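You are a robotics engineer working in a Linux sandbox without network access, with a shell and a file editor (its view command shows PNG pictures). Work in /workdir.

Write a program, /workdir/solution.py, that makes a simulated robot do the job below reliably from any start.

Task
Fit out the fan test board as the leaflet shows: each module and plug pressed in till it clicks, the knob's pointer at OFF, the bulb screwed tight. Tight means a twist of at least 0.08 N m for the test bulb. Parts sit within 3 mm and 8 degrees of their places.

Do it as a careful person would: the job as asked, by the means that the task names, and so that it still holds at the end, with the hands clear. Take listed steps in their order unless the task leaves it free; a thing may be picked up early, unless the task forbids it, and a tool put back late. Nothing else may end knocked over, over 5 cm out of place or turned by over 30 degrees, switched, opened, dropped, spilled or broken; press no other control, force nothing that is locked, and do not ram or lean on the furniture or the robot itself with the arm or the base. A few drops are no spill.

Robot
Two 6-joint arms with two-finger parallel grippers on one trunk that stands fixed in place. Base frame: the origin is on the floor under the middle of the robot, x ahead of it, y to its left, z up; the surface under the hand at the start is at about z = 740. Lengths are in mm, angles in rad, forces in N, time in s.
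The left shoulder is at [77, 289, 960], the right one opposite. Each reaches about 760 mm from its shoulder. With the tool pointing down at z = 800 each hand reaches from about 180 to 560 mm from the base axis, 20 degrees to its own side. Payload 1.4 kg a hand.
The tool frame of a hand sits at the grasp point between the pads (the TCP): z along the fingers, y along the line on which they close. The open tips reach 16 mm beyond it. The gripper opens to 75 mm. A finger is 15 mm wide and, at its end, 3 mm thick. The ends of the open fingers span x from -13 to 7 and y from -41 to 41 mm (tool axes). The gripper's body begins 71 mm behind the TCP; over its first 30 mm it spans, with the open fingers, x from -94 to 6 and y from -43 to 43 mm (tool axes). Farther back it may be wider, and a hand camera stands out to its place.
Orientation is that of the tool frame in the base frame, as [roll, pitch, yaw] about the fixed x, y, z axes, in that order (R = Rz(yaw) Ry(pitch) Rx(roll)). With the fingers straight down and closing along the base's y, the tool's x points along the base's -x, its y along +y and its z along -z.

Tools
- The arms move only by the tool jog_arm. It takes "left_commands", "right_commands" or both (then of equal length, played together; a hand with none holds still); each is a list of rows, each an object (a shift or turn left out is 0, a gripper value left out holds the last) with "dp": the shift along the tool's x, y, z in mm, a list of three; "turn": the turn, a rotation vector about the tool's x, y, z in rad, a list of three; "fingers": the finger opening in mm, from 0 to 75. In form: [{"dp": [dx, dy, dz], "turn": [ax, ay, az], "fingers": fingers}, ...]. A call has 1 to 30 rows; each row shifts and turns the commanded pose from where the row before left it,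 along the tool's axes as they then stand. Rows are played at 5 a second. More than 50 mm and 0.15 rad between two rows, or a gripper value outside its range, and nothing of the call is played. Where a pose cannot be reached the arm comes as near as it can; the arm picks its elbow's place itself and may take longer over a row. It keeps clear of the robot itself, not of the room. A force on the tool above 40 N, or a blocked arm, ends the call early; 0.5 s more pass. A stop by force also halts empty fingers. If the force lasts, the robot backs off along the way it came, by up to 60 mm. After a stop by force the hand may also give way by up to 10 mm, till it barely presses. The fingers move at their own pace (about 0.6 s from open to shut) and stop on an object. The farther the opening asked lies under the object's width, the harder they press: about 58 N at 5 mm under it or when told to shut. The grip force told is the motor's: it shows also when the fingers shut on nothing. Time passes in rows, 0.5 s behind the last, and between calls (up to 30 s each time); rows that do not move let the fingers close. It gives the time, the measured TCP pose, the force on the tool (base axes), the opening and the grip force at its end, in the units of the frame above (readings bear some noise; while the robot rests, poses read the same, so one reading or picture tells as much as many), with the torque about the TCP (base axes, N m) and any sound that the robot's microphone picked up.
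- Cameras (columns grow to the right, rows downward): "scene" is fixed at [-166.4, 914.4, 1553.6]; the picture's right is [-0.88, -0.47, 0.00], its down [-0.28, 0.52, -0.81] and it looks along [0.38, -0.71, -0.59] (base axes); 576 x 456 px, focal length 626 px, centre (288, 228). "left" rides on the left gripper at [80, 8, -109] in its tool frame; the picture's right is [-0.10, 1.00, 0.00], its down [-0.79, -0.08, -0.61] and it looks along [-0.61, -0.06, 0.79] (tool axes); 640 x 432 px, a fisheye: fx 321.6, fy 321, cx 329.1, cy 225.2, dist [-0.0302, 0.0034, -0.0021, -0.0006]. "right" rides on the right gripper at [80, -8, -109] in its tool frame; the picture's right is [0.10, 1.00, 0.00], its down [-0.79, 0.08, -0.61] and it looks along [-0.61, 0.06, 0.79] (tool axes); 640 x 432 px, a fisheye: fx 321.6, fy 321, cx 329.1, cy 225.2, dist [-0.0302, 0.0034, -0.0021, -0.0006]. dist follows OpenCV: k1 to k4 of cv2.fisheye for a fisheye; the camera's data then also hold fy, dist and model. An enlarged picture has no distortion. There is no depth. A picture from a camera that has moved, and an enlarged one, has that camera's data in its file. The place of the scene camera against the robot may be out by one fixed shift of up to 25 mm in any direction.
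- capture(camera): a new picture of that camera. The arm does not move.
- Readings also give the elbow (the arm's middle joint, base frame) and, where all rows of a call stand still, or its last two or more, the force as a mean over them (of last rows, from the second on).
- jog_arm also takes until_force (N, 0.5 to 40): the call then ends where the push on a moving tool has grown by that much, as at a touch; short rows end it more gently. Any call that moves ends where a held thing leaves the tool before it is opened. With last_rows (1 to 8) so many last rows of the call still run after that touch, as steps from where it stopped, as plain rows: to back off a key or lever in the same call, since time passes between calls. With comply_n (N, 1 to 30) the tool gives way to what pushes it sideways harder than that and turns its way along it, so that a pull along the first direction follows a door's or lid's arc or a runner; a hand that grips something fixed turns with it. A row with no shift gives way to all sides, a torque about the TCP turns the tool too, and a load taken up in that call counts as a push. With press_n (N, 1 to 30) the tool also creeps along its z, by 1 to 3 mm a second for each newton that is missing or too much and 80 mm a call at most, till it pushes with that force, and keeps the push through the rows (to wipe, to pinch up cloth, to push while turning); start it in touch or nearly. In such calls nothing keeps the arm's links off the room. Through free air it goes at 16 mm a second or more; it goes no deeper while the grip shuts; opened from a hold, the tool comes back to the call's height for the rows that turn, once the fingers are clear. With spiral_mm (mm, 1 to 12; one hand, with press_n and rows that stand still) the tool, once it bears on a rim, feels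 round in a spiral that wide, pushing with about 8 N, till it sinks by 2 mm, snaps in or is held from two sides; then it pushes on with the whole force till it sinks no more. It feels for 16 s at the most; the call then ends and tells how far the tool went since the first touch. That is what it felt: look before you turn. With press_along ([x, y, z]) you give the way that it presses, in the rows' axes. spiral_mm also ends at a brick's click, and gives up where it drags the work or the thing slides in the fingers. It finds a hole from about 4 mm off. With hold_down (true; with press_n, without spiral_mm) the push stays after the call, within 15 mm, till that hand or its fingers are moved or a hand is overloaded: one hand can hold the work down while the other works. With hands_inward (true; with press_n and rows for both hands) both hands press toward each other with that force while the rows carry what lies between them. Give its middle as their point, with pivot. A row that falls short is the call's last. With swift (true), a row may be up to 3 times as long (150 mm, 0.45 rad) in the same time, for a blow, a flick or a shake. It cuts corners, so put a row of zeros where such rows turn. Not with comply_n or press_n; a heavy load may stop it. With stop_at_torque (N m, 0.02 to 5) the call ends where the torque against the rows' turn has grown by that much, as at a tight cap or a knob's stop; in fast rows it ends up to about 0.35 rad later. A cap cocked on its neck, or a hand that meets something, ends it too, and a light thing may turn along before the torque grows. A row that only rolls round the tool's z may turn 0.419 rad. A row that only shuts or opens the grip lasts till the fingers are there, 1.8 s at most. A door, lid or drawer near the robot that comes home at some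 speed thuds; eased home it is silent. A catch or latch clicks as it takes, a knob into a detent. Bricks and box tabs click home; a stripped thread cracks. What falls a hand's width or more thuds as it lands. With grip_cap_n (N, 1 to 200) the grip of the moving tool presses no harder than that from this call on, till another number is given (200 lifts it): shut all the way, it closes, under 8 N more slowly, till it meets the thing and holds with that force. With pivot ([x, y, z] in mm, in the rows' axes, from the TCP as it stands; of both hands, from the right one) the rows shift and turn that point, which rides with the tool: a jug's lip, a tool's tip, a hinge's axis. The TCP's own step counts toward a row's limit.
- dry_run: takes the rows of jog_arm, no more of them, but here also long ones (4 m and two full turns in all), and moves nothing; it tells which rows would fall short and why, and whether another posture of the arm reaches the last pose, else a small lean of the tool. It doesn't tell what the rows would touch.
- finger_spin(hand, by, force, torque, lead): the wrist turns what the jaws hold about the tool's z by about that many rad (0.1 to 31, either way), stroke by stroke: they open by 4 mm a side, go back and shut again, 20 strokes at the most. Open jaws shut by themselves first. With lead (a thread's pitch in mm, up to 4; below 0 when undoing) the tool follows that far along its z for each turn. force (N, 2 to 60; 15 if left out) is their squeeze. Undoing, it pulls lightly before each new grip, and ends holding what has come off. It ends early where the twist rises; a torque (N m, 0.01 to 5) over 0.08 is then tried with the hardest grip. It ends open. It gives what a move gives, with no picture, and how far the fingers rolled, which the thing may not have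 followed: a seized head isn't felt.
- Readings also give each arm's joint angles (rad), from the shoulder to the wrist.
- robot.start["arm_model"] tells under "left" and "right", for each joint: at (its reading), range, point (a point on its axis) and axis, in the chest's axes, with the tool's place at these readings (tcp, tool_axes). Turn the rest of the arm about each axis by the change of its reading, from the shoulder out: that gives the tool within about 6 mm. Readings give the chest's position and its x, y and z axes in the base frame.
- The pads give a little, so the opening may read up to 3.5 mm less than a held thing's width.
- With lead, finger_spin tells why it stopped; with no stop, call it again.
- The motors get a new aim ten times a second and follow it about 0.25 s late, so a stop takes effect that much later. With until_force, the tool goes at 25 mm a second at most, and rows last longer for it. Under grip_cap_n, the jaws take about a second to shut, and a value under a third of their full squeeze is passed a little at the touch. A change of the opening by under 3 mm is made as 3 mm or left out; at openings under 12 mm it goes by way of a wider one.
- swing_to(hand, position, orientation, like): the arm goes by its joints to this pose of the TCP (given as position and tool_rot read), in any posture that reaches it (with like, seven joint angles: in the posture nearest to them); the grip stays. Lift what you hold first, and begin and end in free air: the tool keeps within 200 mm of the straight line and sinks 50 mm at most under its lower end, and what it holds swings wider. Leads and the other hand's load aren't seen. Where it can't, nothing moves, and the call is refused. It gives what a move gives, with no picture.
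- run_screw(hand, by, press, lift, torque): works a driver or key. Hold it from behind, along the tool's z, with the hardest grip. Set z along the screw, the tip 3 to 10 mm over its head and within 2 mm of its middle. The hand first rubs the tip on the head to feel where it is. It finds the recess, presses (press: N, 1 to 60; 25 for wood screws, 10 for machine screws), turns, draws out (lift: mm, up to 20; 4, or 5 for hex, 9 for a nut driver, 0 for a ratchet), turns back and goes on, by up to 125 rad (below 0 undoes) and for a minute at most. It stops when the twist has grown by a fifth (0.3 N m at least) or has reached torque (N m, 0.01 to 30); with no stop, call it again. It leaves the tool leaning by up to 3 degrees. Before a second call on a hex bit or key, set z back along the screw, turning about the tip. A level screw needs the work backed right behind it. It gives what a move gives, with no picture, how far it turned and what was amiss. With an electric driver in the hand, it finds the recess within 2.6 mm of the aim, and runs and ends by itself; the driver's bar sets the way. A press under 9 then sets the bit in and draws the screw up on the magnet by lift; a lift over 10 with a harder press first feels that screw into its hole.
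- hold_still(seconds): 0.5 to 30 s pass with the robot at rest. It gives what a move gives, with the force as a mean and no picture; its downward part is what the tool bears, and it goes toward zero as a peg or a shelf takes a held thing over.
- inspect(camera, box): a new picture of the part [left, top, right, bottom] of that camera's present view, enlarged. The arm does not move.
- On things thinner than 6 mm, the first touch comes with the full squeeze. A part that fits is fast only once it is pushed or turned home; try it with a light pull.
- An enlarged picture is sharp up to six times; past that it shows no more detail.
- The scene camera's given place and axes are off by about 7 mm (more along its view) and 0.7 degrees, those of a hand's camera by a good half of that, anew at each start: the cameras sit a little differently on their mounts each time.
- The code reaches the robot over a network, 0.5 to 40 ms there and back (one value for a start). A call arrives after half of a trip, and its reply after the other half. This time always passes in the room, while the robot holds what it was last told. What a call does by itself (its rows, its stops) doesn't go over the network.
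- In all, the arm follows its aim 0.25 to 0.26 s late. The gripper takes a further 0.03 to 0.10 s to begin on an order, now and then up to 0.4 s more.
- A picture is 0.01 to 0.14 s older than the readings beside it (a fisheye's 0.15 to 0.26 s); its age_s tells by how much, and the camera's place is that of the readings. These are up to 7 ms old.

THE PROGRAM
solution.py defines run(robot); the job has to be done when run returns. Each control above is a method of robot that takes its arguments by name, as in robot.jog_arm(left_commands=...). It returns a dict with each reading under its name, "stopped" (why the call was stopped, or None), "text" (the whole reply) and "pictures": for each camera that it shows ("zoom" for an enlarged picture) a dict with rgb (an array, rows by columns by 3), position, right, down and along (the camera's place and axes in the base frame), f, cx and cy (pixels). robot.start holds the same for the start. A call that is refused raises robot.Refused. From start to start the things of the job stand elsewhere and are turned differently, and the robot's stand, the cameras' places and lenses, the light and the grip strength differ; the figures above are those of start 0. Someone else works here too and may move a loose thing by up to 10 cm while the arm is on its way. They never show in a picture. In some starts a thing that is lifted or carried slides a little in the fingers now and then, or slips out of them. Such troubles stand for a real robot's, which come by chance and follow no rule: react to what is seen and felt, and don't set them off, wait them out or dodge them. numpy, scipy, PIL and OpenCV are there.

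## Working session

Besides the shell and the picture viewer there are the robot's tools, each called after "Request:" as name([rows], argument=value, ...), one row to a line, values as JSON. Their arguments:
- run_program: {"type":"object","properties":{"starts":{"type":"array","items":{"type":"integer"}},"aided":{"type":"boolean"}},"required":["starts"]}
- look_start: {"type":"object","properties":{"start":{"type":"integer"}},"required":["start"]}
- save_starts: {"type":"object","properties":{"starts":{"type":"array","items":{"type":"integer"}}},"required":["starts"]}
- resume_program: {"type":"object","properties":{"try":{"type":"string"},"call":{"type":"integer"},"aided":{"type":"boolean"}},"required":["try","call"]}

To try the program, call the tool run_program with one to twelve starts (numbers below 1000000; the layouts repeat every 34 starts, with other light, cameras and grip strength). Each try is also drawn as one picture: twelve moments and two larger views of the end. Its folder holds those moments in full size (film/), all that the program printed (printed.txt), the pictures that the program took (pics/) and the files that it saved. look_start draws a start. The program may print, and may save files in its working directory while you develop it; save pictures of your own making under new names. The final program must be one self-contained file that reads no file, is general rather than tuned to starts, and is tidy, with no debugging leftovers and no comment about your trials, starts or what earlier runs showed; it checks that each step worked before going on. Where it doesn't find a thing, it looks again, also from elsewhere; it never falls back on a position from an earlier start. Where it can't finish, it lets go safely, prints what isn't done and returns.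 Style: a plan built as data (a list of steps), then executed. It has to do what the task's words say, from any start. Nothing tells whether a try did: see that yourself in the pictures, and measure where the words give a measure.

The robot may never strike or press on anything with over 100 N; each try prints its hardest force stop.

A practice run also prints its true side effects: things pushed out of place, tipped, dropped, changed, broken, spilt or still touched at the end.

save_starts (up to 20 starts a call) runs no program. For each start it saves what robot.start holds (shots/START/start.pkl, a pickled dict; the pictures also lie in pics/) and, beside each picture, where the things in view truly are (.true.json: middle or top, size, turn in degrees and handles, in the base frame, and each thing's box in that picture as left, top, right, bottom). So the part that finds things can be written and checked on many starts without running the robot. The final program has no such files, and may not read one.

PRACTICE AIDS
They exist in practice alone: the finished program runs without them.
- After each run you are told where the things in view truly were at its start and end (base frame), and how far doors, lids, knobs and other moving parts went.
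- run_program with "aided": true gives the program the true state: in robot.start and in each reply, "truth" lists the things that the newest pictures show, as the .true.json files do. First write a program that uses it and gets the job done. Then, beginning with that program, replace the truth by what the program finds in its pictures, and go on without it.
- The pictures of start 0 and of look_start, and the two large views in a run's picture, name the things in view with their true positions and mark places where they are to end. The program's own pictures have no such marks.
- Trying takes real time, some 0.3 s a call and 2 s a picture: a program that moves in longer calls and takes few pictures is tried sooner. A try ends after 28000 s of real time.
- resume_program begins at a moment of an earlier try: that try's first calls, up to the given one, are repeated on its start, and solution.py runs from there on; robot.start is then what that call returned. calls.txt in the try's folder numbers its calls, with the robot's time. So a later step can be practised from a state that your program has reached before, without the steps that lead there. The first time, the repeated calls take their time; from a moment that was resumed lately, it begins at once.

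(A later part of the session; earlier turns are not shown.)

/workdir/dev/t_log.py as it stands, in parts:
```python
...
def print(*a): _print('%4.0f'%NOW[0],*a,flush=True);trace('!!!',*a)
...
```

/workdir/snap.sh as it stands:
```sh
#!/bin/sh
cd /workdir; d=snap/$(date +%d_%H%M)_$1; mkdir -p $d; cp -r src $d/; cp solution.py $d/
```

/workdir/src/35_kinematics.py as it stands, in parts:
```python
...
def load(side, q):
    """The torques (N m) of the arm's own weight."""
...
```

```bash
                break
        locate(cell, arm, part)
        measured, grip = True, choose(grip)
        change = offset(arm.tool, frame(p=45 * grip.back) @ part.pose @ grip.tool)
        if grip.arm is arm and norm(change[:3]) < 12 and norm(change[3:]) < 0.2 and 3 < min(arm.gap, 72) - grip.width % WIDE:
            break
    else:
        hover(cell, part, grip)
    cell.tried = grip
    close_on(part, grip, squeeze(part))
    grip.arm.glide(frame(p=45 * grip.back) @ grip.arm.tool)
    check_held(cell, grip.arm)


def release(cell, arm):
    part, arm.part = arm.part, None
    arm.grip(min(opening(cell, arm, part, arm.tool, arm.gap + 1.5), arm.gap + 11))


def withdraw(arm):
    """Lifts the hand, as nearly straight up along its pads as it can reach."""
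    ways = [frame(p=up * way_up(arm.tool)) @ arm.tool @ shift(z=-back) for up, back in ((45, 0), (32, 0), (22, 15), (10, 30), (0, 35))]
    arm.glide(next((way for way in ways if np.isfinite(arm.model.joints(way)).all()), arm.tool))


def put_down(cell, arm, goal):
    """Sets the held part down at the pose goal and lets go."""
    part = arm.part
    cell.park(cell.other(arm))
    cell.travel(arm, arm.reach(shift(z=30) @ goal @ inv(arm.held)))
    check_held(cell, arm)
    arm.glide(shift(z=6) @ goal @ inv(arm.held))
    arm.settle(shift(z=6) @ goal, arm.held, mm=(2.5, 2.5, 3), degrees=(1, 1, 3), tries=2)
    for _ in range(3):
        height = part.pose[2, 3]
        arm.glide(shift(z=goal[2, 3] - 4 - height) @ arm.tool, 30)
        if height - part.pose[2, 3] < 1.5 or part.pose[2, 3] < goal[2, 3] + 0.3:
            break
    trace("put", deg6(offset(goal, part.pose)))  #dev
    pose = shift(*(part.pose - goal)[:2, 3]) @ goal
    release(cell, arm)
    part.pose = pose
    withdraw(arm)


def hand_over(cell, giver, grip, pose):
    """Holds the part out at pose, where the other hand takes it with that grip."""
    part, taker = giver.part, grip.arm
    cell.park(taker)
    cell.travel(giver, giver.reach(pose @ inv(giver.held)))
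    before = giver.held
    check_held(cell, giver)
    if norm(apply(before, part.shape.centre) - apply(giver.held, part.shape.centre)) > 2.5:
        return
    grip = grip._replace(back=-(part.pose @ grip.tool)[:3, 2])
    cell.travel(taker, taker.reach(part.pose @ grip.tool @ shift(z=-45)), grip.width + 9)
    fit = fit_shape([look(cell, taker, surroundings(part, 15))], part.shape, part.pose, level_prior(part.shape, part.pose, 2, 1.5), 4, but=part)
    trace("offered %.2f shown %.2f" % (fit.score, fit.shown), deg6(offset(part.pose, fit.pose)), desc(giver.tool), desc(taker.tool))  #dev
    if fit.score > 0.45:
        part.pose = fit.pose
    close_on(part, grip, squeeze(part))
    release(cell, giver)
    giver.glide(giver.tool @ shift(z=-45))
    cell.park(giver)
    check_held(cell, taker)


EOF
cat > src/77_fit.py <<'EOF'
# ---------------------------------------------------------------- pressing in and screwing

def press(arm, pose, aim, force):
    """Leans on the held part, which is at pose, straight down with force N.

    The robot takes a command that leads the hand by much for a blocked arm, so what lies beyond comes as a short thrust.
    """
    q = arm.reach(pose @ inv(aim))
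    rest, full = arm.holding(q), arm.pushing(q, force, aim[:3, 3])
    lead = norm(np.subtract(*apply(chain(arm.side, np.array([rest, full]))[0], [-44, 0, -80])))
    steady = rest + (full - rest) * min(1, 92 / (lead + 1))
    arm.send([(arm.command + steady) / 2, steady, steady])
    if lead > 100 and not arm.heard:
        with suppress(Trouble):
            arm.send([full, full, steady], swift=True)
        trace("thrust", lead, arm.reply["stopped"], arm.heard)  #dev


def land(arm, rim, aim):
    """Lets the held part down by the shoulder alone, which keeps it on its line, and tells whether it went in."""
    arm.nudge(np.eye(6)[1] * ((arm.tool @ aim - rim)[2, 3] + 2.5) / -arm.slopes(aim[:3, 3])[2, 1])
    for force in (7, 13):
        press(arm, shift(z=-1) @ arm.tool @ aim, aim, force)
        trace("leaned", deg6(offset(rim, arm.tool @ aim)))  #dev
        if (rim - arm.tool @ aim)[2, 3] > 2.5:
            return True
    return False


def enter(cell, arm, seat):
    """Lines the held part up over its seat and starts it in."""
    part, watching, misses = arm.part, False, 0
    loose = np.array([1, 1, 1, 1, 1, 1 if LOOKS[part.kind][1] else 0.15])
    for _ in range(30):
        goals, costs = seatings(cell, arm, seat)
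        if np.isinf(costs).all():
            return
        rim = shift(z=seat.depth) @ goals[np.argmin(costs + 0.4 * norm(turn_of(goals[:, :3, :3] @ part.pose[:3, :3].T)))]
        off = offset(part.pose, rim) * loose
        if norm(off[:2]) > 15 or norm(off[3:]) > 0.2:
            cell.park(cell.other(arm))
            cell.travel(arm, arm.reach(shift(z=20) @ rim @ inv(arm.held)))
            watching = False
        if not watching and (part.kind == "capacitor" or misses > 1):
            watching = watch(cell, arm)
        aim = sight(cell, arm, watching)
        sweep = arm.slopes(aim[:3, 3])[:3, 1]
        low = shift(*(4 * sweep / sweep[2])) @ rim
        off = offset(part.pose, low) * loose
        trace("seen", deg6(-off))  #dev
        if norm(off[:2]) > 15 or norm(off[3:]) > 0.2:
            continue
        if norm(off[:2]) > 5 or norm(off[3:]) > 0.08:
            arm.glide(shift(z=max(-off[2], 3)) @ low @ inv(aim), 40)
        far = norm(off[:3]) > 4 or norm(off[3:]) > 0.05
        if far:
            arm.glide(low @ inv(aim), 40)
        before = arm.tool @ aim
        worst = arm.settle(low, aim, (0.35, 0.35, 2.2), (1.5, 1.5, 0.7 / loose[5]), 4, sweep[:2] / sweep[2])
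        trace("settled %.1f" % worst, deg6(offset(low, arm.tool @ aim)))  #dev
        if far or norm(offset(before, arm.tool @ aim)[:2]) > 1.5 or worst > 1.7:
            continue
        arm.heard.clear()
        if land(arm, rim, aim):
            arm.held = aim
            part.pose = arm.tool @ aim
            return
        misses += 1
        arm.send([arm.holding(arm.q)])
        sight(cell, arm, watching)  #dev
        trace("missed", deg6(offset(rim, part.pose)))  #dev
        arm.glide(shift(z=6) @ arm.tool, 35)
        if misses == 8:
            break
    raise Trouble(f"the {part.kind} won't enter")


def grip_seated(cell, part, seat, grip, force):
    """Grips a part that stands in its seat; gives how high that is, and the seat's pose as the arm reads it."""
    arm = grip.arm
    if np.isinf(grip.cost):
        raise Trouble(f"no grip on the {part.kind} in its seat")
    if norm(offset(arm.tool, seat.pose @ grip.tool) * [1, 1, 0.5, 100, 100, 100]) > 20:
        cell.park(cell.other(arm))
        hover(cell, Thing(part.kind, shift(z=(part.pose - seat.pose)[2, 3]) @ seat.pose), grip)
    height, reading = measure_seated(cell, arm, part, seat)
    heart = apply(grip.tool, [0, 0, 10])[2] * UP
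    part.pose = reading @ frame(p=apply(part.pose, heart) - apply(seat.pose, heart)) @ seat.pose
    close_on(part, grip, force)
    return height, reading @ seat.pose


def clicked(arm):
    """Whether the last that was heard of the part was its snapping in."""
    words = " ".join(arm.heard)
    return words.rfind("snap") > words.rfind("pop")


def press_home(cell, part, seat):
    """Presses a part that is in its seat till it clicks, and lets go."""
    arm = cell.holder(part)
    if not arm:
        prospects = Prospects(cell, part, seat)
        grip = prospects.grip(prospects.seated + prospects.costs + np.where(prospects.widths < WIDE, 0, 5))
        arm = grip.arm
        grip_seated(cell, part, seat, grip, 200)
        arm.heard.clear()
    goal, aim = nearest_twin(part, seat), arm.held
    arm.glide(goal @ inv(aim), 35)
    for force in (12, 19, 24, 29, 34):
        if not clicked(arm):
            arm.heard.clear()
            press(arm, goal, aim, force)
            trace("F", force, deg6(offset(goal, arm.tool @ aim)), arm.heard)  #dev
    press(arm, goal, aim, 0)
    height = measure_seated(cell, arm, part, seat)[0]
    release(cell, arm)
    cell.park(cell.other(arm))
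    withdraw(arm)
    if not clicked(arm):
        raise Trouble(f"the {part.kind} hasn't clicked, and stands {height:.1f} mm high")


def stroke(cell, arm, part, axis, force):
    """Turns the gripped bulb clockwise about the upright line through axis, as far as there is room; lets go and gives the way back."""
    path = frame(p=axis) @ frame(rz(np.radians(np.arange(0, -81, -5)))) @ frame(p=-axis) @ arm.tool
    free = np.isfinite(grip_costs(cell.around(part), arm, path, arm.gap + 8, 1, 2))
    path = path[:np.r_[free, False].argmin()]
    arm.part = None
    if len(path) > 1:
        arm.follow(arm.reach(shift(z=-0.04 * np.arange(len(path))) @ path), 50, force=force)
    trace("stroke", 5 * len(path) - 5, deg6(offset(path[-1], arm.tool)) if len(path) else "", arm.heard)  #dev
    arm.grip(arm.gap + 15)
    return path[::-1]


def screw_tight(cell, part, seat):
    """Turns the bulb that is in its holder till it goes no deeper and the lightly gripping fingers slip round it."""
    arm, heights, turned = cell.holder(part), [], [0]
    if arm:
        cell.park(cell.other(arm))
        press(arm, shift(z=-4) @ part.pose, arm.held, 7)
        arm.send([arm.holding(arm.q)] * 2)
        stroke(cell, arm, part, seat.pose[:3, 3], 5)
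        withdraw(arm)
    grip = Prospects(cell, part, seat).screwing_grip()
    arm = grip.arm
    for _ in range(30):
        height, place = grip_seated(cell, part, seat, grip, 8)
        heights.append(height)
        if any(height < 1 and before - height < 0.25 * (turned[-1] - angle) / 100 and turned[-1] - angle > 130 for before, angle in zip(heights, turned)):
            release(cell, arm)
            return withdraw(arm)
        lean = (place - part.pose)[:3, 3] * [1, 1, 0]
        if norm(lean) > 0.8:
            arm.settle(frame(p=lean) @ arm.tool, mm=(0.5, 0.5, 3), degrees=(2.5, 2.5, 4), tries=4)
        back = stroke(cell, arm, part, place[:3, 3], 5 if height > 5 else 1)
        turned.append(turned[-1] + 5 * len(back) - 5)
        if len(back) > 1:
            arm.follow(arm.reach(back), 90)
    raise Trouble("the bulb doesn't come tight")


EOF
cat > src/80_start.py <<'EOF'
# ---------------------------------------------------------------- getting to know the room

ABOVE_ALL = Thing("parts", np.eye(4), block((150, 900), (-900, 900), (700, 820)))
SURVEY = [(side, x, side * y) for side in (-1, 1) for k, y in enumerate((-30, 170, 370) if side < 0 else (-70, 130, 320))
          for x in (-165, 10, 190)[::1 - 2 * (k % 2)]]


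def find_board(view):
    """Fits the board to a view, in which it may lie anywhere on the table."""
    low, step = np.array([250, -350]), 2.5
    uv = view.pixels(at(grid(np.arange(low[0], 850, step), np.arange(low[1], 400, step)), PLATE)).reshape(240, 300, 2)
    top = np.float32(cv2.remap(view.rgb, np.float32(uv), None, cv2.INTER_LINEAR).min(2))
    best = (-np.inf, None)
    for yaw, scale in grid(np.radians(np.arange(-114, -65, 4)), [0.92, 1, 1.08]):
        template = np.zeros((96, 144), np.float32)
        for corners, value in [(PLATE_OUTLINE, 1)] + [(rect(w - 3.6, 40.4, x, y), 0) for x, y, w in WINDOWS]:
            uv = (corners @ rz(yaw)[:2, :2].T * scale / step + [48, 72])[:, ::-1]
            cv2.fillConvexPoly(template, np.int32(uv * 8), value, shift=3)
        _, value, _, (u, v) = cv2.minMaxLoc(cv2.matchTemplate(top, template - cv2.GaussianBlur(template, (0, 0), 8), cv2.TM_CCORR))
        if value > best[0]:
            best = value, frame(rz(yaw), [*(low + step * np.array([v + 48, u + 72])), PLATE])
    fits = [fit_shape([view], BOARD, best[1] @ shift(*near), stiffness(25, 5), 12) for near in grid([-8, 0, 8], [-8, 0, 8])]
    return fit_shape([view], BOARD, max(fits, key=lambda fit: fit.score).pose, stiffness(25, 5), 2, most=600)


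def first_look(cell):
    """Finds the board roughly, from high up."""
    cell.fixed = [BEAM, Thing("all", shift(z=40), ABOVE_ALL.shape), Thing("far", np.eye(4), block((620, 900), (-900, 900), (700, 1050)))]
    for arm in cell.arms:
        arm.anchor()
    for arm in cell.arms:
        cell.park(cell.other(arm))
        cell.travel(arm, arm.reach(pointing([380, 110 * arm.side, 1020], -0.25 * arm.side, 0.45)), 0)
        fit = find_board(arm.shoot(at(grid([330, 720], [-250, 280]), PLATE)))
        trace("board %.2f" % fit.score, fit.pose[:3, 3].round())  #dev
        if fit.score > 0.5:
            cell.board = frame(rz(heading(fit.pose[:3, 0])), [*fit.pose[:2, 3], PLATE])
            cell.fixed = [Thing(t.kind, t.pose, t.shape, t.pad + 25) for t in furniture(cell.board)[1:] + [ABOVE_ALL]] + [BEAM]
            return
    raise Trouble("the board isn't seen")


def sight_board(cell, arm):
    """Looks at the board in nine postures that differ widely, and takes the camera's white from its plate."""
    cell.park(cell.other(arm))
    q = np.vstack([cell.outlooks(arm, apply(cell.board, [-x * arm.side, 0, 0]), [270, 340]) for x in (0, 70)])
    q, weights = q[arm.model.tool(q)[:, 2, 2] < -0.7], np.array([2, 1.5, 1, 1.3, 1.5, 0.8])
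    todo, sightings, colours = [np.argmin(abs(q - q.mean(0)) @ weights)], [], []
    while len(todo) < 9:
        todo.append(cdist(q * weights, q[todo] * weights).min(1).argmax())
    while todo:
        with suppress(Trouble):
            cell.travel(arm, q[todo.pop(abs(q[todo] - arm.q).max(1).argmin())], 0)
            view = arm.shoot(apply(cell.board, at(PLATE_OUTLINE * 1.1, 0)))
            fit = find_board(view)
            if fit.score > 0.55:
                sightings.append(Sighting(arm.hand, arm.q, inv(view.camera) @ fit.pose, fit.information))
                plate = apply(fit.pose, at(grid(np.arange(-120, 140, 20), [-3, 3]), 0))
                colours += [view.rgb[v, u] for u, v in view.pixels(plate[view.shows(plate)]).astype(int)]
    if len(sightings) < 5:
        raise Trouble(f"the {arm.hand} camera can't make out the board")
    arm.white = np.median(colours, 0) / np.median(colours, 0).mean()
    return sightings


def overlook(cell, arm, place):
    """A view of the table round a place, from above, in a list that is empty if the arm can't get there."""
    cell.park(cell.other(arm))
    points = at(circle(140, *place[:2], 12), TABLE + 15)
    return [arm.shoot(points)] if vantage(cell, arm, (points + points.mean(0)) / 2, [320, 370], lambda rays: -1.7 * norm(rays[:, :2])) else []


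def survey(cell):
    return [view for side, x, y in SURVEY for view in overlook(cell, cell.arms[side < 0], cell.board[:2, 3] + [x, y])]


def missing(cell):
    return list((Counter(step.kind for step in PLAN) - Counter(part.kind for part in cell.parts)).elements())


def take_stock(cell, views, usual):
    if missing(cell):
        found = find_parts(views, missing(cell), cell.board, cell.fixed + cell.parts, usual)
        cell.parts += found
        trace("found", len(found), [(t.kind, round(t.merit, 2), t.middle.round().tolist()) for t in found if t.merit < 0.55 or not usual], "missing", missing(cell))  #dev


def set_up(cell):
    """Calibrates both arms on the board, and finds the racks and the parts."""
    first_look(cell)
    sightings = [sighting for arm in cell.arms for sighting in sight_board(cell, arm)]
    models, cell.board = calibrate(sightings, cell.board)
    for arm in cell.arms:
        arm.model = models[arm.hand]
    R = np.array([twist_of(inv(cell.board) @ models[s.hand].tool(s.q) @ models[s.hand].mount @ s.seen) for s in sightings])  #dev
    trace(len(sightings), "rms", deg6(R.std(0)), cell.board[:2, 3].round(1), np.degrees(heading(cell.board[:3, 0])).round(1))  #dev
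    cell.fixed = furniture(cell.board) + [ABOVE_ALL]
    views = survey(cell)
    cell.fixed = furniture(cell.board) + find_racks(views, cell.board)
    for usual in (True, False):
        take_stock(cell, views, usual)


def search(cell):
    """Looks for the parts whose places aren't known: round where one was last seen, and then all over the table."""
    if cell.last_seen is not None:
        place, cell.last_seen, views = cell.last_seen, None, []
        for arm in sorted(cell.arms, key=lambda arm: -arm.side * place[1]):
            views += overlook(cell, arm, place)
            take_stock(cell, views, False)
            if not missing(cell):
                return
    take_stock(cell, survey(cell), False)


EOF
cat > src/90_main.py <<'EOF'
# ---------------------------------------------------------------- the job

def seat_of(cell, step):
    return Seat(cell.board @ shift(step.x, step.y, step.z), step.depth)


def chooser(cell, part, seat, seating=True):
    """A function that gives the best grip on the part, given the one that a hand has made ready for."""
    prospects = Prospects(cell, part, seat)

    def choose(ready):
        grip = prospects.best_grip(cell.shunned, ready, seating)
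        if grip.cost > FETCH and grip.back is not UP:
            raise Trouble(f"no way to take the {part.kind}")
        return grip
    return choose


def carry(cell, arm, seat):
    """Takes the held part to its seat, or else to the other hand or to the table for a better grip."""
    part, prospects = arm.part, Prospects(cell, arm.part, seat)
    options = [(seatings(cell, arm, seat)[1].min() + 3 * arm.strikes, partial(enter, cell, arm, seat))]
    if options[0][0] > REGRIP + 1:
        cost, grip, pose = prospects.best_meeting(arm)
        options.append((cost + arm.strikes, partial(hand_over, cell, arm, grip, pose)))
        if cost > HAND_OVER + 2.5 or part.pose[2, 2] > 0.9 or arm.strikes:
            cost, pose = prospects.best_place(arm)
            options.append((cost, partial(put_down, cell, arm, pose)))
    cost, action = min(options, key=lambda option: option[0])
    trace("carry", ["%s %.1f" % (a.func.__name__, c) for c, a in options])  #dev
    if np.isinf(cost):
        raise Trouble(f"no way on with the {part.kind}")
    action()


def recover(cell):
    """Frees the hands after a trouble; a part that has slipped out is forgotten."""
    cell.shunned += [cell.tried] * (cell.tried is not None)
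    for arm in sorted(cell.arms, key=lambda arm: arm.part is not None):
        with suppress(Trouble):
            if arm.slipped:
                cell.forget(arm.part)
                arm.part = None
            arm.strikes += 1
            if cell.room(arm, arm.q) < 12:
                if not arm.part:
                    arm.grip(arm.gap + 8)
                withdraw(arm)


def perform(cell, step):
    """Sees one step through, going on from wherever its part is after each move and each trouble."""
    seat, troubles = seat_of(cell, step), 0
    cell.shunned, cell.tried = [], None
    trace("=====", step.kind)  #dev
    for _ in range(40):
        parts = [part for part in cell.parts if part.kind == step.kind and part not in cell.fitted]
        part = min(parts, key=lambda part: (not cell.holder(part), not in_seat(part, seat), part.middle[0]), default=None)
        try:
            if part is None:
                search(cell)
                if step.kind in missing(cell):
                    raise Trouble(f"the {step.kind} isn't found")
            elif in_seat(part, seat):
                (screw_tight if part.kind == "bulb" else press_home)(cell, part, seat)
                part.pose = nearest_twin(part, seat)
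                return cell.fitted.append(part)
            elif cell.holder(part):
                carry(cell, cell.holder(part), seat)
            else:
                take(cell, part, chooser(cell, part, seat))
        except Trouble as trouble:
            print(f"{step.kind}: {trouble}")
            recover(cell)
            troubles += 1
            if troubles == 8:
                break
    raise Trouble(f"the {step.kind} couldn't be fitted")


def stand_down(cell):
    """Sets down what a hand still holds and takes both arms back."""
    for arm in cell.arms:
        with suppress(Trouble):
            if arm.part:
                place = Prospects(cell, arm.part, seat_of(cell, PLAN[0])).best_place(arm)[1]
                if place is not None:
                    put_down(cell, arm, place)
        with suppress(Trouble):
            cell.park(arm)


def run(robot):
    cell = Cell(robot)
    try:
        set_up(cell)
        for step in PLAN:
            perform(cell, step)
        print("All parts are fitted.")
    except Trouble as trouble:
        print(f"Stopped: {trouble}. Not done: {', '.join(step.kind for step in PLAN[len(cell.fitted):])}.")
    stand_down(cell)
EOF
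python3 - <<'EOF'
def sub(path, old, new):
    s=open(path).read(); assert s.count(old)==1,(path,old,s.count(old)); open(path,'w').write(s.replace(old,new))
import os;os.chdir('/workdir')
sub('src/00_head.py','import namedtuple','import Counter, namedtuple')
sub('src/60_cell.py','self.last_seen = None\n','self.last_seen, self.tried, self.shunned = None, None, []\n')
sub('src/80_start.py','SURVEY = [(side, x, side * y) for side in (-1, 1) for k, y in enumerate((-30, 170, 370) if side < 0 else (-70, 130, 320))\n','SURVEY = [(side, x, y) for side, rows in ((-1, (-30, -220, -410)), (1, (-70, 130, 320))) for k, y in enumerate(rows)\n')
sub('src/65_plan.py','''    def best_grip(self, shunned, hovering=None, seating=True):
        """The best grip on the part where it lies; that under a hovering hand is preferred. Without seating, it is only to be moved."""
        tools, totals = self.part.pose @ self.tools, np.full(self.ends.shape, np.inf)
        picks = np.array([self.costs + grip_costs(self.things, arm, tools, self.widths) + aversion(shunned, arm, self.tools)
                          - (arm is hovering) * np.exp(-norm(tools[:, :3, :3] - arm.tool[:3, :3]).sum(1) / 0.8) for arm in self.cell.arms])
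''','''    def best_grip(self, shunned, ready=None, seating=True):
        """The best grip on the part where it lies, by preference like one that is made ready. Without seating, it is only to be moved."""
        tools, totals = self.part.pose @ self.tools, np.full(self.ends.shape, np.inf)
        picks = np.array([self.costs + grip_costs(self.things, arm, tools, self.widths) + 2 * likeness(shunned, arm, tools)
                          - likeness([ready] * bool(ready), arm, tools) for arm in self.cell.arms])
''')
sub('src/65_plan.py','''        return min((fetch_grip(self.cell.rng, arm, self.part, self.things, shunned) for arm in self.cell.arms), key=lambda grip: grip.cost)
''','''        return fetch_grip(self.cell, self.part, self.things, shunned, ready)
''')
sub('src/65_plan.py','''        return Grip(totals[a, g], self.cell.arms[a], self.tools[g], self.widths[g], UP)''','''        return Grip(totals[a, g], self.cell.arms[a], self.tools[g], self.widths[g], UP, self.part.pose @ self.tools[g])''')
sub('src/65_plan.py','self.widths[g], None) for g','self.widths[g], None, None) for g')
s=open('src/62_fetch.py').read()
s=s.replace('''Grip = namedtuple("Grip", "cost arm tool width back")''','''# The tool's pose in the part's frame, the way by which the hand comes and goes, and the tool's pose in the room when the grip was chosen.
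Grip = namedtuple("Grip", "cost arm tool width back pose")''')
s=s[:s.index('def fetch_grip')]+'''def likeness(grips, arm, tools):
    """How much the arm's tool poses are like those of the grips."""
    return sum(np.exp(-norm(tools[:, :3, :3] - grip.pose[:3, :3]).sum(1) / 0.8 - norm(tools[:, :3, 3] - grip.pose[:3, 3]) / 40)
               for grip in grips if grip.arm is arm)


def fetch_grip(cell, part, things, shunned=(), ready=None):
    """The grip, in any direction, that has the widest margins in hold, room and reach; by preference like one that is made ready."""
    def poses(x):
        return frame(rz(x[:, 3]) @ ry(-x[:, 4]) @ DOWN @ rz(x[:, 5]), part.middle + x[:, :3]) @ shift(z=-12)

    def rate(arm, x):
        tools, merits = poses(x), np.full(len(x), -np.inf)
        index = np.flatnonzero(np.isfinite(arm.model.joints(tools)).all(1))
        aside, width, hold = pinch(part, tools[index])
        tools = tools[index] @ shift(y=aside.clip(-40, 40))
        q, above = arm.model.joints(np.array([tools, frame(p=45 * way_up(tools)) @ tools]))
        good = (spare(q, above).min(1) > 0) & (hold > -8)
        if good.any():
            centres, radii = arm_balls(arm.model, q[good], width[good] + 5)
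            fingers = clearance(centres[:, radii == 0], 0, things, 8)
            body = clearance(centres[:, radii > 0], radii[radii > 0], things + [part], 12)
            margins = np.c_[hold[good] - 2, fingers, 0.6 * (body - 1), 60 * spare(q, above)[good].min(1), (72 - width[good]) / 2]
            merits[index[good]] = (-np.log(np.exp(-1.5 * margins).sum(1)) / 1.5 - 0.4 * tools[good, 2, 1] ** 2
                                   - 0.8 * likeness(shunned, arm, tools[good]) + 0.5 * (likeness([ready] * bool(ready), arm, tools[good]) - bool(ready)))
        return merits

    grips = []
    for arm in cell.arms:
        points = apply(part.pose, cell.rng.choice(surface(part.shape)[0], 9000)) - part.middle
        bearing = heading(part.middle - [60, 300 * arm.side, 0])
        seeds = np.c_[points, cell.rng.normal(bearing, 0.8, 9000), cell.rng.uniform(0, 1.25, 9000), cell.rng.normal(0, 1, 9000)]
        if ready:
            yaw, lean, spin = Rotation.from_matrix(ready.pose[:3, :3] @ DOWN @ rx(1e-4)).as_euler("ZYZ")
            seeds[:1000] = cell.rng.normal([*(apply(ready.pose, [0, 0, 12]) - part.middle), yaw + np.pi, lean, np.pi - spin], [2] * 3 + [0.03] * 3, (1000, 6))
        x, merit = evolve(cell.rng, partial(rate, arm), seeds, np.array([4, 4, 3, 0.15, 0.1, 0.15]))
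        aside, width, _ = pinch(part, poses(x[None]))
        tool = poses(x[None])[0] @ shift(y=aside[0])
        grips.append(Grip(FETCH - merit - 0.5 * bool(ready), arm, inv(part.pose) @ tool, width[0], way_up(tool), tool))
    return min(grips, key=lambda grip: grip.cost)


'''
open('src/62_fetch.py','w').write(s)
EOF
python3 - <<'EOF'
import sys;sys.path.insert(0,'/workdir')
import os;os.chdir('/workdir')
from dev.lib import *
x=np.array([.4,.7,-.3]);R=rz(x[0])@ry(-x[1])@DOWN@rz(x[2]);yaw,lean,spin=Rotation.from_matrix(R@DOWN@rx(1e-4)).as_euler('ZYZ');print(wrap(np.array([yaw+np.pi,lean,np.pi-spin])))
EOF
cat > dev/t_log.py <<'EOF'


import pickle,time,os
np.set_printoptions(precision=1,suppress=True,linewidth=170)
LOG={'shots':[],'calls':[],'notes':[]}
def show6(T): return np.r_[T[:3,3],np.degrees(turn_of(T[:3,:3]))]
def deg6(x): return np.r_[x[:3],np.degrees(x[3:])]
_shoot=Arm.shoot;_note=Arm.note;TAG=[''];NOW=[0];_print=print;TRACE=open('trace.txt','w')
def trace(*a): _print('%4.0f'%NOW[0],*a,file=TRACE,flush=True)
def print(*a): _print('%4.0f'%NOW[0],*a,flush=True);trace('!!!',*a)
def desc(T):
    z=T[:3,2];return '%d@%d%s'%(np.degrees(np.arccos(min(1,-z[2]))),np.degrees(heading(z)) if z[2]>-.999 else np.degrees(heading(-T[:3,0])),'h' if T[2,0]>.05 else '')
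def shoot(arm,pts):
    v=_shoot(arm,pts);LOG['shots'].append(dict(hand=arm.hand,q=arm.q,gap=arm.gap,tag=TAG[0],f=v.f,cx=v.middle[0]+.5,cy=v.middle[1]+.5,time=NOW[0],call=len(LOG['calls']),camera=v.camera,white=arm.white,
        parts=[(t.kind,t.pose) for t in CELL[0].parts] if CELL else [],part=CELL[0].parts.index(arm.part) if arm.part else None));v.shot=LOG['shots'][-1];return v
_move=View.move
def move(v,m): _move(v,m);v.shot['camera']=v.camera
View.move=move
CELL=[];_init=Cell.__init__
def init(c,robot): _init(c,robot);CELL[:]=[c]
Cell.__init__=init
def note(arm,reply,idle=False):
    _note(arm,reply,idle);NOW[0]=reply['time_s']
    if reply.get('heard') and reply['heard']!='snap': trace('HEARD',reply['heard'])
    LOG['calls'].append(dict(hand=arm.hand,tag=TAG[0],cmd=arm.command,q=arm.q,reply={k:v for k,v in reply.items() if k not in('pictures','truth','text')}))
Arm.shoot=shoot;Arm.note=note
START=os.getcwd().split('start')[-1];_set_up=set_up;USE_CACHE=False
def set_up(c):
    f='/workdir/tmp/found%s.pkl'%START
    if USE_CACHE and os.path.exists(f):
        b,R,F,E,W=pickle.load(open(f,'rb'));c.board=b
        for a in c.arms:
            a.model=Calibration(a.side,E[a.hand]);a.anchor()
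            if isinstance(W,dict): a.white=W[a.hand]
        c.fixed=furniture(b)+[Thing(n,p,RACKS[n][1]) for n,p in R];c.parts=[Thing(n,p) for n,p in F]
    else:
        _set_up(c)
        pickle.dump((c.board,[(t.kind,t.pose) for t in c.fixed if t.kind in RACKS],[(t.kind,t.pose) for t in c.parts],{a.hand:a.model.errors for a in c.arms},{a.hand:a.white for a in c.arms}),open('found.pkl','wb'))
    LOG['errors']={a.hand:a.model.errors for a in c.arms};LOG['board']=c.board;LOG['racks']=[(t.kind,t.pose) for t in c.fixed if t.kind in RACKS]
_run=run
def run(robot):
    try: _run(robot)
    finally:
        pickle.dump(LOG,open('log.pkl','wb'));print('cpu %.0f'%time.process_time())
EOF
cat > dev/t_x8.py <<'EOF'
USE_CACHE=True
PLAN_=PLAN;_perform=perform
def perform(cell,step):
    if PLAN.index(step) in {'8':(1,5,12,14,15),'7':(1,14)}[START]: _perform(cell,step)
EOF
./build.sh dev/t_log.py dev/t_x8.py; cat build.sh; python3 -m dev.g1 8 | tail; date
```

```text
[ 0.4  0.7 -0.3]
#!/bin/sh
cd /workdir; cat src/[0-9]*.py "$@" > solution.py; python3 -m py_compile solution.py
8 [476.  30.] 11s
   fuse carr: fetchL2.5[24@4 w39] hand4.5[69@-84+54@64] seat0.6[37@0] 5s
   capacitor: R5.1[30@-15 w24] hand4.3[60@74+63@-76] seat0.3[22@0] 1s
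   capacitor: R5.9[36@18 w24] hand4.4[75@28+59@-105h] seat0.3[22@0] 1s
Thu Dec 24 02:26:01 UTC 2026
```

```bash
cd /workdir && sed -i 's/3 < min(arm.gap, 72) - grip.width % WIDE/arm.gap > min(grip.width + 3, 73)/' src/75_hands.py && ./build.sh dev/t_log.py dev/t_x8.py && echo ok
```

```text
ok
```

Request:
run_program(starts=[8,7])

```text
start 8: the program ran to its end; ended at 378 s after 233 calls; force stops 1, the hardest at 40 N; side effects: none; picture: runs/021_start8/film.png
truly, at the start (base frame, mm): bulb holder middle [456.0, 224.0, 763.0], turned 103.0 degrees; capacitor socket middle [357.0, 203.0, 753.0], turned -102.0 degrees; two-pin socket middle [277.0, -361.0, 753.0], turned 97.0 degrees; three-pin socket middle [286.0, 327.0, 753.0], turned -37.0 degrees; main switch middle [372.0, 90.0, 755.0], turned -26.0 degrees; fuse base middle [558.0, 245.0, 753.0], turned 1.0 degrees; pilot lamp middle [253.0, -69.0, 756.0], turned -62.0 degrees; rocker switch middle [281.0, 36.0, 755.0], turned -87.0 degrees; rocker switch middle [343.0, -125.0, 755.0], turned 53.0 degrees; rocker switch middle [363.0, 18.0, 755.0], turned -167.0 degrees; fan regulator middle [361.0, 300.0, 759.0], turned -8.0 degrees; test bulb middle [517.0, -287.0, 782.0], turned -87.0 degrees; fuse carrier middle [579.0, 65.0, 749.0], turned -169.0 degrees; regulator knob middle [298.0, -15.0, 749.0], turned 157.0 degrees; test capacitor middle [372.0, -329.0, 752.0], turned -165.0 degrees; test capacitor middle [534.0, -349.0, 752.0], turned 118.0 degrees
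truly, at the end (base frame, mm): bulb holder middle [456.0, 224.0, 763.0], turned 103.0 degrees; capacitor socket middle [511.0, 52.0, 778.0], turned -90.0 degrees; two-pin socket middle [277.0, -361.0, 753.0], turned 97.0 degrees; three-pin socket middle [286.0, 327.0, 753.0], turned -37.0 degrees; main switch middle [372.0, 90.0, 755.0], turned -26.0 degrees; fuse base middle [441.0, 108.0, 778.0], turned -90.0 degrees; pilot lamp middle [253.0, -69.0, 756.0], turned -62.0 degrees; rocker switch middle [281.0, 36.0, 755.0], turned -87.0 degrees; rocker switch middle [343.0, -125.0, 755.0], turned 53.0 degrees; rocker switch middle [363.0, 18.0, 755.0], turned -167.0 degrees; fan regulator middle [361.0, 300.0, 759.0], turned -8.0 degrees; test bulb middle [517.0, -287.0, 782.0], turned -87.0 degrees; fuse carrier middle [441.0, 108.0, 795.0], turned 90.0 degrees; regulator knob middle [298.0, -15.0, 749.0], turned 157.0 degrees; test capacitor middle [511.0, 71.0, 807.0], turned -90.0 degrees; test capacitor middle [511.0, 33.0, 807.0], turned -90.0 degrees
 102 fuse carrier: the fingers can't get round the fuse carrier
 373 All parts are fitted.
 378 cpu 22

start 7: the program ran to its end; ended at 150 s after 103 calls; force stops 0; side effects: none; picture: runs/021_start7/film.png
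truly, at the start (base frame, mm): bulb holder middle [549.0, 327.0, 763.0], turned -41.0 degrees; capacitor socket middle [426.0, 20.0, 753.0], turned 22.0 degrees; two-pin socket middle [484.0, -425.0, 753.0], turned 82.0 degrees; three-pin socket middle [455.0, 166.0, 753.0], turned 175.0 degrees; main switch middle [424.0, -81.0, 755.0], turned -13.0 degrees; fuse base middle [411.0, 304.0, 753.0], turned 33.0 degrees; pilot lamp middle [440.0, -347.0, 756.0], turned 10.0 degrees; rocker switch middle [384.0, -159.0, 755.0], turned -177.0 degrees; rocker switch middle [376.0, 117.0, 755.0], turned 140.0 degrees; rocker switch middle [360.0, -287.0, 755.0], turned -68.0 degrees; fan regulator middle [377.0, 234.0, 759.0], turned -4.0 degrees; test bulb middle [639.0, -306.0, 782.0], turned -86.0 degrees; fuse carrier middle [331.0, -30.0, 749.0], turned -11.0 degrees; regulator knob middle [452.0, -208.0, 749.0], turned -23.0 degrees; test capacitor middle [412.0, -224.0, 752.0], turned -69.0 degrees; test capacitor middle [681.0, -14.0, 752.0], turned 80.0 degrees
truly, at the end (base frame, mm): bulb holder middle [549.0, 327.0, 763.0], turned -41.0 degrees; capacitor socket middle [611.0, 52.0, 778.0], turned 90.0 degrees; two-pin socket middle [484.0, -425.0, 753.0], turned 82.0 degrees; three-pin socket middle [455.0, 166.0, 753.0], turned 175.0 degrees; main switch middle [424.0, -81.0, 755.0], turned -13.0 degrees; fuse base middle [411.0, 304.0, 753.0], turned 33.0 degrees; pilot lamp middle [440.0, -347.0, 756.0], turned 10.0 degrees; rocker switch middle [384.0, -159.0, 755.0], turned -177.0 degrees; rocker switch middle [376.0, 117.0, 755.0], turned 140.0 degrees; rocker switch middle [360.0, -287.0, 755.0], turned -68.0 degrees; fan regulator middle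 [377.0, 234.0, 759.0], turned -4.0 degrees; test bulb middle [639.0, -306.0, 782.0], turned -86.0 degrees; fuse carrier middle [331.0, -30.0, 749.0], turned -11.0 degrees; regulator knob middle [452.0, -208.0, 749.0], turned -23.0 degrees; test capacitor middle [611.0, 71.0, 807.0], turned -90.0 degrees; test capacitor middle [681.0, -14.0, 752.0], turned 80.0 degrees
 145 All parts are fitted.
 150 cpu 4
```

```bash
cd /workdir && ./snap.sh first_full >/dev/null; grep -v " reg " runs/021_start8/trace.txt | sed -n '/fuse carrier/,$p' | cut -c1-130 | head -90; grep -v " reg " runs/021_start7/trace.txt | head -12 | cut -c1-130
```

```text
  81 ===== fuse carrier
  81 fuse carrier left cost 7.5 23@-17 w41 FETCH
  90 locate 0.76 shown 0.58 [ 1.4  0.3 -0.6  0.6 -5.8 -0.5]
  90 fuse carrier left cost 6.2 30@10 w38 
 102 at grip [ 3.2 -1.5  5.8 -0.2 -1.1 -0. ] 51.6 38.0
 102 !!! fuse carrier: the fingers can't get round the fuse carrier
 105 fuse carrier left cost 8.4 30@10 w38 
 115 vantage 2.22 left [-0.1  0.2  1. ] 220.0
 115 locate 0.71 shown 1.00 [-0.8 -1.6 -0.4 -0.8 -0.1  0. ]
 115 fuse carrier left cost 7.3 30@9 w38 
 126 at grip [-0.5  0.5  0.7  0.1  0.1  0.1] 49.7 38.0
 129 held 0.80 shown 0.79 [-0.7  0.4  0.4 -0.7  0.4  0.7]
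 129 carry ['enter inf', 'hand_over 5.0']
 136 held 0.79 shown 0.79 [ 0.  -0.  -0.1  0.1 -0.1 -0.3]
 147 offered 0.92 shown 0.45 [-1.1 -0.6  0.5 -0.   0.1 -0. ] 46@-43 74@107h
 152 at grip [ 0.2 -0.6 -0.2  0.2  0.3 -0.2] 27.4 18.0
 163 held 0.84 shown 0.61 [-0.1  0.  -0.9 -0.1 -0.1 -0.2]
 163 carry ['enter 0.9']
 172 held 0.81 shown 0.62 [ 0.3  0.1 -0.4  0.3  0.7 -0.1]
 172 seen [-1.2 -2.7 15.8 -0.5  1.1  0.2]
 179 settled 1.9 [-0.4 -1.1 -1.8 -0.1 -0.2  0. ]
 179 held 0.77 shown 0.61 [ 0.  -0.   0.1 -0.1 -0.3 -0.1]
 179 seen [-0.8 -0.9 -1.5  0.  -0.3  0.2]
 184 settled 1.6 [-0.9 -0.9 -1.5  0.  -0.3  0.2]
 187 leaned [-2.   1.5 -2.7  0.  -0.2  0.3]
 189 F 12 [-1.3  1.4  6.   0.3 -0.3  0.2] []
 191 F 19 [-2.2  0.6  1.9  0.2 -0.2  0.2] ['snap']
 192 in seat 0.87 shown 0.31 [-0.1 -0.  -0.4 -0.1 -0.  -0.2]
 195 ===== capacitor
 195 capacitor right cost 5.1 30@-15 w24 
 200 locate 0.80 shown 1.00 [-0.6  0.7 -0.5  3.2 -0.2  0. ]
 205 at grip [ 0.2 -0.8  0.4 -0.2 -0.3 -0. ] 37.9 24.0
 208 held 0.83 shown 0.70 [-0.1 -0.   0.4 -1.2 -0.1  0.2]
 208 carry ['enter inf', 'hand_over 4.3']
 214 held 0.82 shown 0.69 [-0.3  0.   0.5 -0.6 -0.1  0.5]
 218 offered 0.72 shown 0.80 [-1.   0.6  1.  -0.   0.  -0.3] 63@84 57@-66
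 222 at grip [ 0.5 -0.  -0.4 -0.1 -0.   0.1] 33.1 24.0
 231 held 0.71 shown 0.68 [-1.4  0.3  0.4  0.9 -0.7  1.6]
 231 carry ['enter 0.4']
 241 vantage 2.12 right [-0.  -1.   0.2] 260.0
 241 held 0.68 shown 0.67 [-0.2  0.4  0.8 -1.6  0.4 -1.9]
 241 seen [-1.1  1.7 14.3  0.6  0.3  2.4]
 245 settled 0.8 [-0.7  0.4 -1.8  0.4  0.1 -0. ]
 245 held 0.69 shown 0.66 [-0.1 -0.  -0.1 -0.6 -0.2 -1.2]
 245 seen [-0.5  0.5 -1.8  0.3 -0.1  1.3]
 248 settled 0.6 [ 0.1 -0.1  1.   0.4 -0.3 -0.1]
 251 leaned [ 0.6  0.3 -0.8  0.6  0.1 -0. ]
 252 leaned [-0.1  0.2 -2.3  0.6  0.2 -0.1]
 253 held 0.68 shown 0.65 [ 0.1 -0.2 -0.   1.   0.2  0.5]
 253 missed [ 0.1 -0.  -2.5  0.1  0.3 -0.9]
 255 held 0.67 shown 0.68 [-0.   0.2 -0.  -0.7 -0.1 -0.4]
 255 seen [ 0.3  0.4 -2.2  0.5  0.2 -0.3]
 259 settled 1.0 [ 0.8 -0.4  1.3  0.2 -0.1  0.1]
 261 leaned [ 0.  -1.  -0.8  0.5  0.5 -0.1]
 262 leaned [-0.8 -1.2 -3.3  0.5  0.8 -0.1]
 266 F 12 [ 0.7  0.8  7.2  0.  -0.2  0.2] []
 267 F 19 [-0.1  1.   5.7  0.2 -0.   0.1] []
 270 thrust 122.45445904007083 None ['snap']
 270 F 24 [0.8 1.  0.6 0.2 0.2 0.5] ['snap']
 271 in seat 0.70 shown 0.62 [-0.   0.   0.9 -0.  -0.1  0. ]
 279 ===== capacitor
 279 capacitor right cost 5.9 36@18 w24 
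 289 locate 0.64 shown 1.00 [-1.4  0.8  0.9 -2.4  2.6  1. ]
 304 at grip [-0.  -0.2 -0.  -0.3  0.  -0.1] 28.1 24.126637
 307 held 0.75 shown 0.67 [-2.6  0.2 -0.3 -1.2  2.6  0.7]
 307 carry ['enter inf', 'hand_over 3.9']
 313 held 0.72 shown 0.65 [-0.   0.   0.2 -2.3 -0.1  1.7]
 318 offered 0.69 shown 0.86 [ 0.6  0.9  2.6 -0.2 -0.   0.1] 69@38 64@-109h
 323 at grip [-0.   0.9 -0.7 -0.  -0.   0.1] 33.6 24.0
 334 held 0.73 shown 0.68 [ -0.8   0.4   0.5  -4.6  -0.6 -11.2]
 334 carry ['enter 0.3']
 350 vantage 2.10 right [-0.  -1.   0.2] 260.0
 350 held 0.64 shown 0.69 [-0.4 -0.   0.5 -0.6  0.  -1.8]
 350 seen [-2.4  3.  11.3  0.3  0.4  2.1]
 353 settled 0.6 [-0.2  0.  -1.3 -0.3 -0.  -0. ]
 353 held 0.60 shown 0.68 [-0.  -0.  -0.1 -0.4  0.1 -1.5]
 353 seen [ 1.5 -1.4  0.8 -0.6 -0.3  1.5]
 355 settled 0.6 [ 0.2 -0.   0.5 -0.2 -0.1  0.4]
 355 held 0.64 shown 0.68 [-0.   0.3  0.  -0.1  0.   0.6]
 355 seen [ 0.2  0.1  0.6  0.2 -0.1 -0.1]
 355 settled 0.6 [ 0.2  0.1  0.6  0.2 -0.1 -0.1]
 358 leaned [ 1.2  1.8 -0.5  0.3  0.3 -0. ]
 359 leaned [ 0.7  1.1 -3.2  0.3  0.5 -0.1]
 362 F 12 [ 1.2  0.7  8.4 -0.3 -0.6  0.3] []
 363 F 19 [-0.7 -0.   1.7 -0.  -0.1  0.1] ['snap']
 364 in seat 0.73 shown 0.62 [-0.1 -0.1  0.7  0.1 -0.  -0. ]
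 373 !!! All parts are fitted.
 378 !!! cpu 22
   2 ===== capacitor socket
   2 capacitor socket left cost 2.8 37@-68 w74 
   9 locate 0.91 shown 1.00 [-1.4  1.5 -1.4  0.5 -0.8 -0.1]
  19 rolled [ 0.6  0.2  0.8 -0.1 -0.4  0.4]
  21 shoved [ 1.2  0.1  0.5 -0.2 -0.1  0.3]
  24 at grip [ 0.9  0.6 -0.1  0.2 -0.2  0.2] 75.0 74.0
  27 held 0.83 shown 0.90 [ 0.3 -0.3 -0.3  0.2  0.2 -0.1]
  27 carry ['enter 0.6']
  33 held 0.83 shown 0.90 [-0.1 -0.   0.1  0.   0.1 -0. ]
  33 seen [-0.3 -0.2 17.4 -0.2  0.1  0.2]
  36 settled 0.8 [ 0.6 -0.2  1.1 -0.2 -0.2  0.1]
  36 held 0.82 shown 0.90 [-0.1 -0.  -0.   0.1 -0.2  0. ]
```

View /workdir/runs/021_start8/film.png

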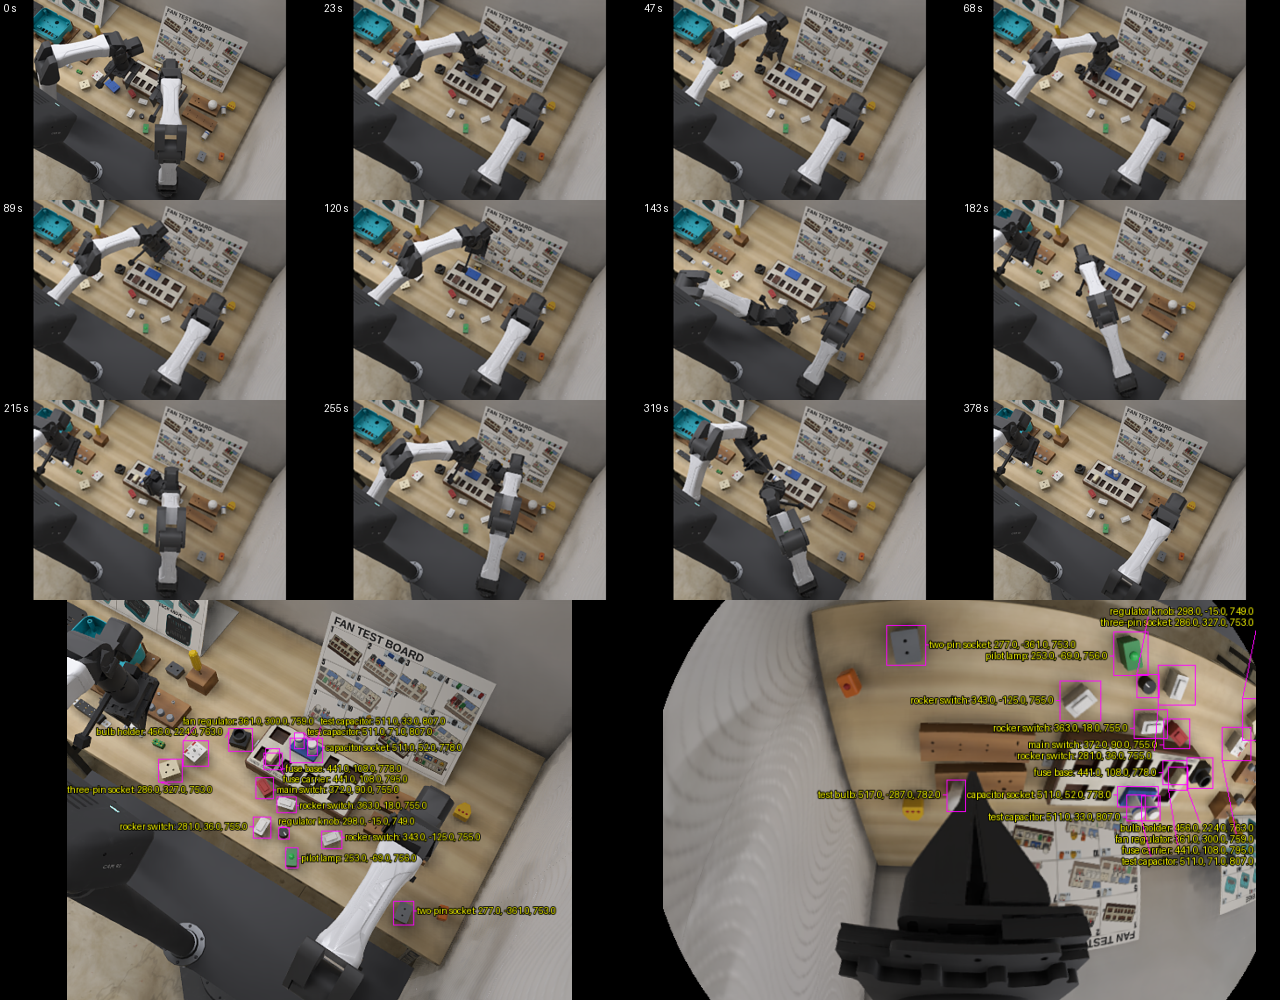

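```bash
cd /workdir && cat > dev/s1.py <<'EOF'
import pickle,sys,numpy as np
np.set_printoptions(precision=1,suppress=True,linewidth=170)
L=pickle.load(open(f'/workdir/runs/{sys.argv[1]}/log.pkl','rb'))
for n,c in enumerate(L['calls']):
    r=c['reply']
    if r.get('stopped'): print(n,r['time_s'],c['hand'],r['stopped'],r[c['hand']+'_wrist_force'],r[c['hand']+'_position'])
EOF
python3 -m dev.s1 021_start8; grep -n -i -E "stop|force" runs/021_start8/calls.txt | head -5; (python3 -m dev.g1 1 5 6 9 > tmp/a.txt & python3 -m dev.g1 10 12 15 18 > tmp/b.txt; wait); cat tmp/a.txt tmp/b.txt | grep -E "^[0-9]|fetch|STUCK|seat[3-9]" | cut -c1-150
```

```text
135 268.8 left stopped in row 3 (left hand): the force on the tool passed its limit at 40 N (the readings are from after the stop); the commanded pose is now the measured one [-1.3, 0.7, 3.2] [506.6, 68.9, 832.7]
1 [518. -27.] 18s
   fuse base: fetchL2.5[40@-6 w44] seat0.7[41@-88] 10s
5 [460.  77.] 9s
6 [480. -17.] 23s
   bulb hold: fetchL2.5[62@-38 w35] seat1.2[62@-59] 4s
   capacitor: fetchR2.5[9@-4 w24] put8.0 R2.7[31@-74h w23] seat1.6[59@75] 13s
9 [476.  83.] 35s
   rocker sw: fetchL2.5[31@6 w45] put3.6 L0.4[0@-90 w44] seat0.2[0@-88] 10s
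   fuse carr: fetchR2.5[4@37 w41] put4.9 L0.9[23@-90 w38] seat0.6[37@-88h] 6s
   capacitor: fetchR2.5[8@10 w53] put7.7 R4.5[4@180 w23] hand3.9[41@107h+49@-59h] seat0.3[22@31] 8s
   capacitor: fetchR2.5[20@-4 w45] put5.0 R1.8[22@131h w24] seat1.4[67@1] 6s
10 [524.  85.] 13s
12 [521. -19.] 8s
15 [578.  29.] 28s
   two-pin s: fetchR2.5[52@9 w51] seat1.6[51@44] 4s
   pilot lam: fetchL0.6[44@-20 w27] seat1.8[44@-9] 7s
   rocker sw: fetchL2.5[38@-1 w49] seat1.2[38@-59] 8s
18 [474.   7.] 13s
```

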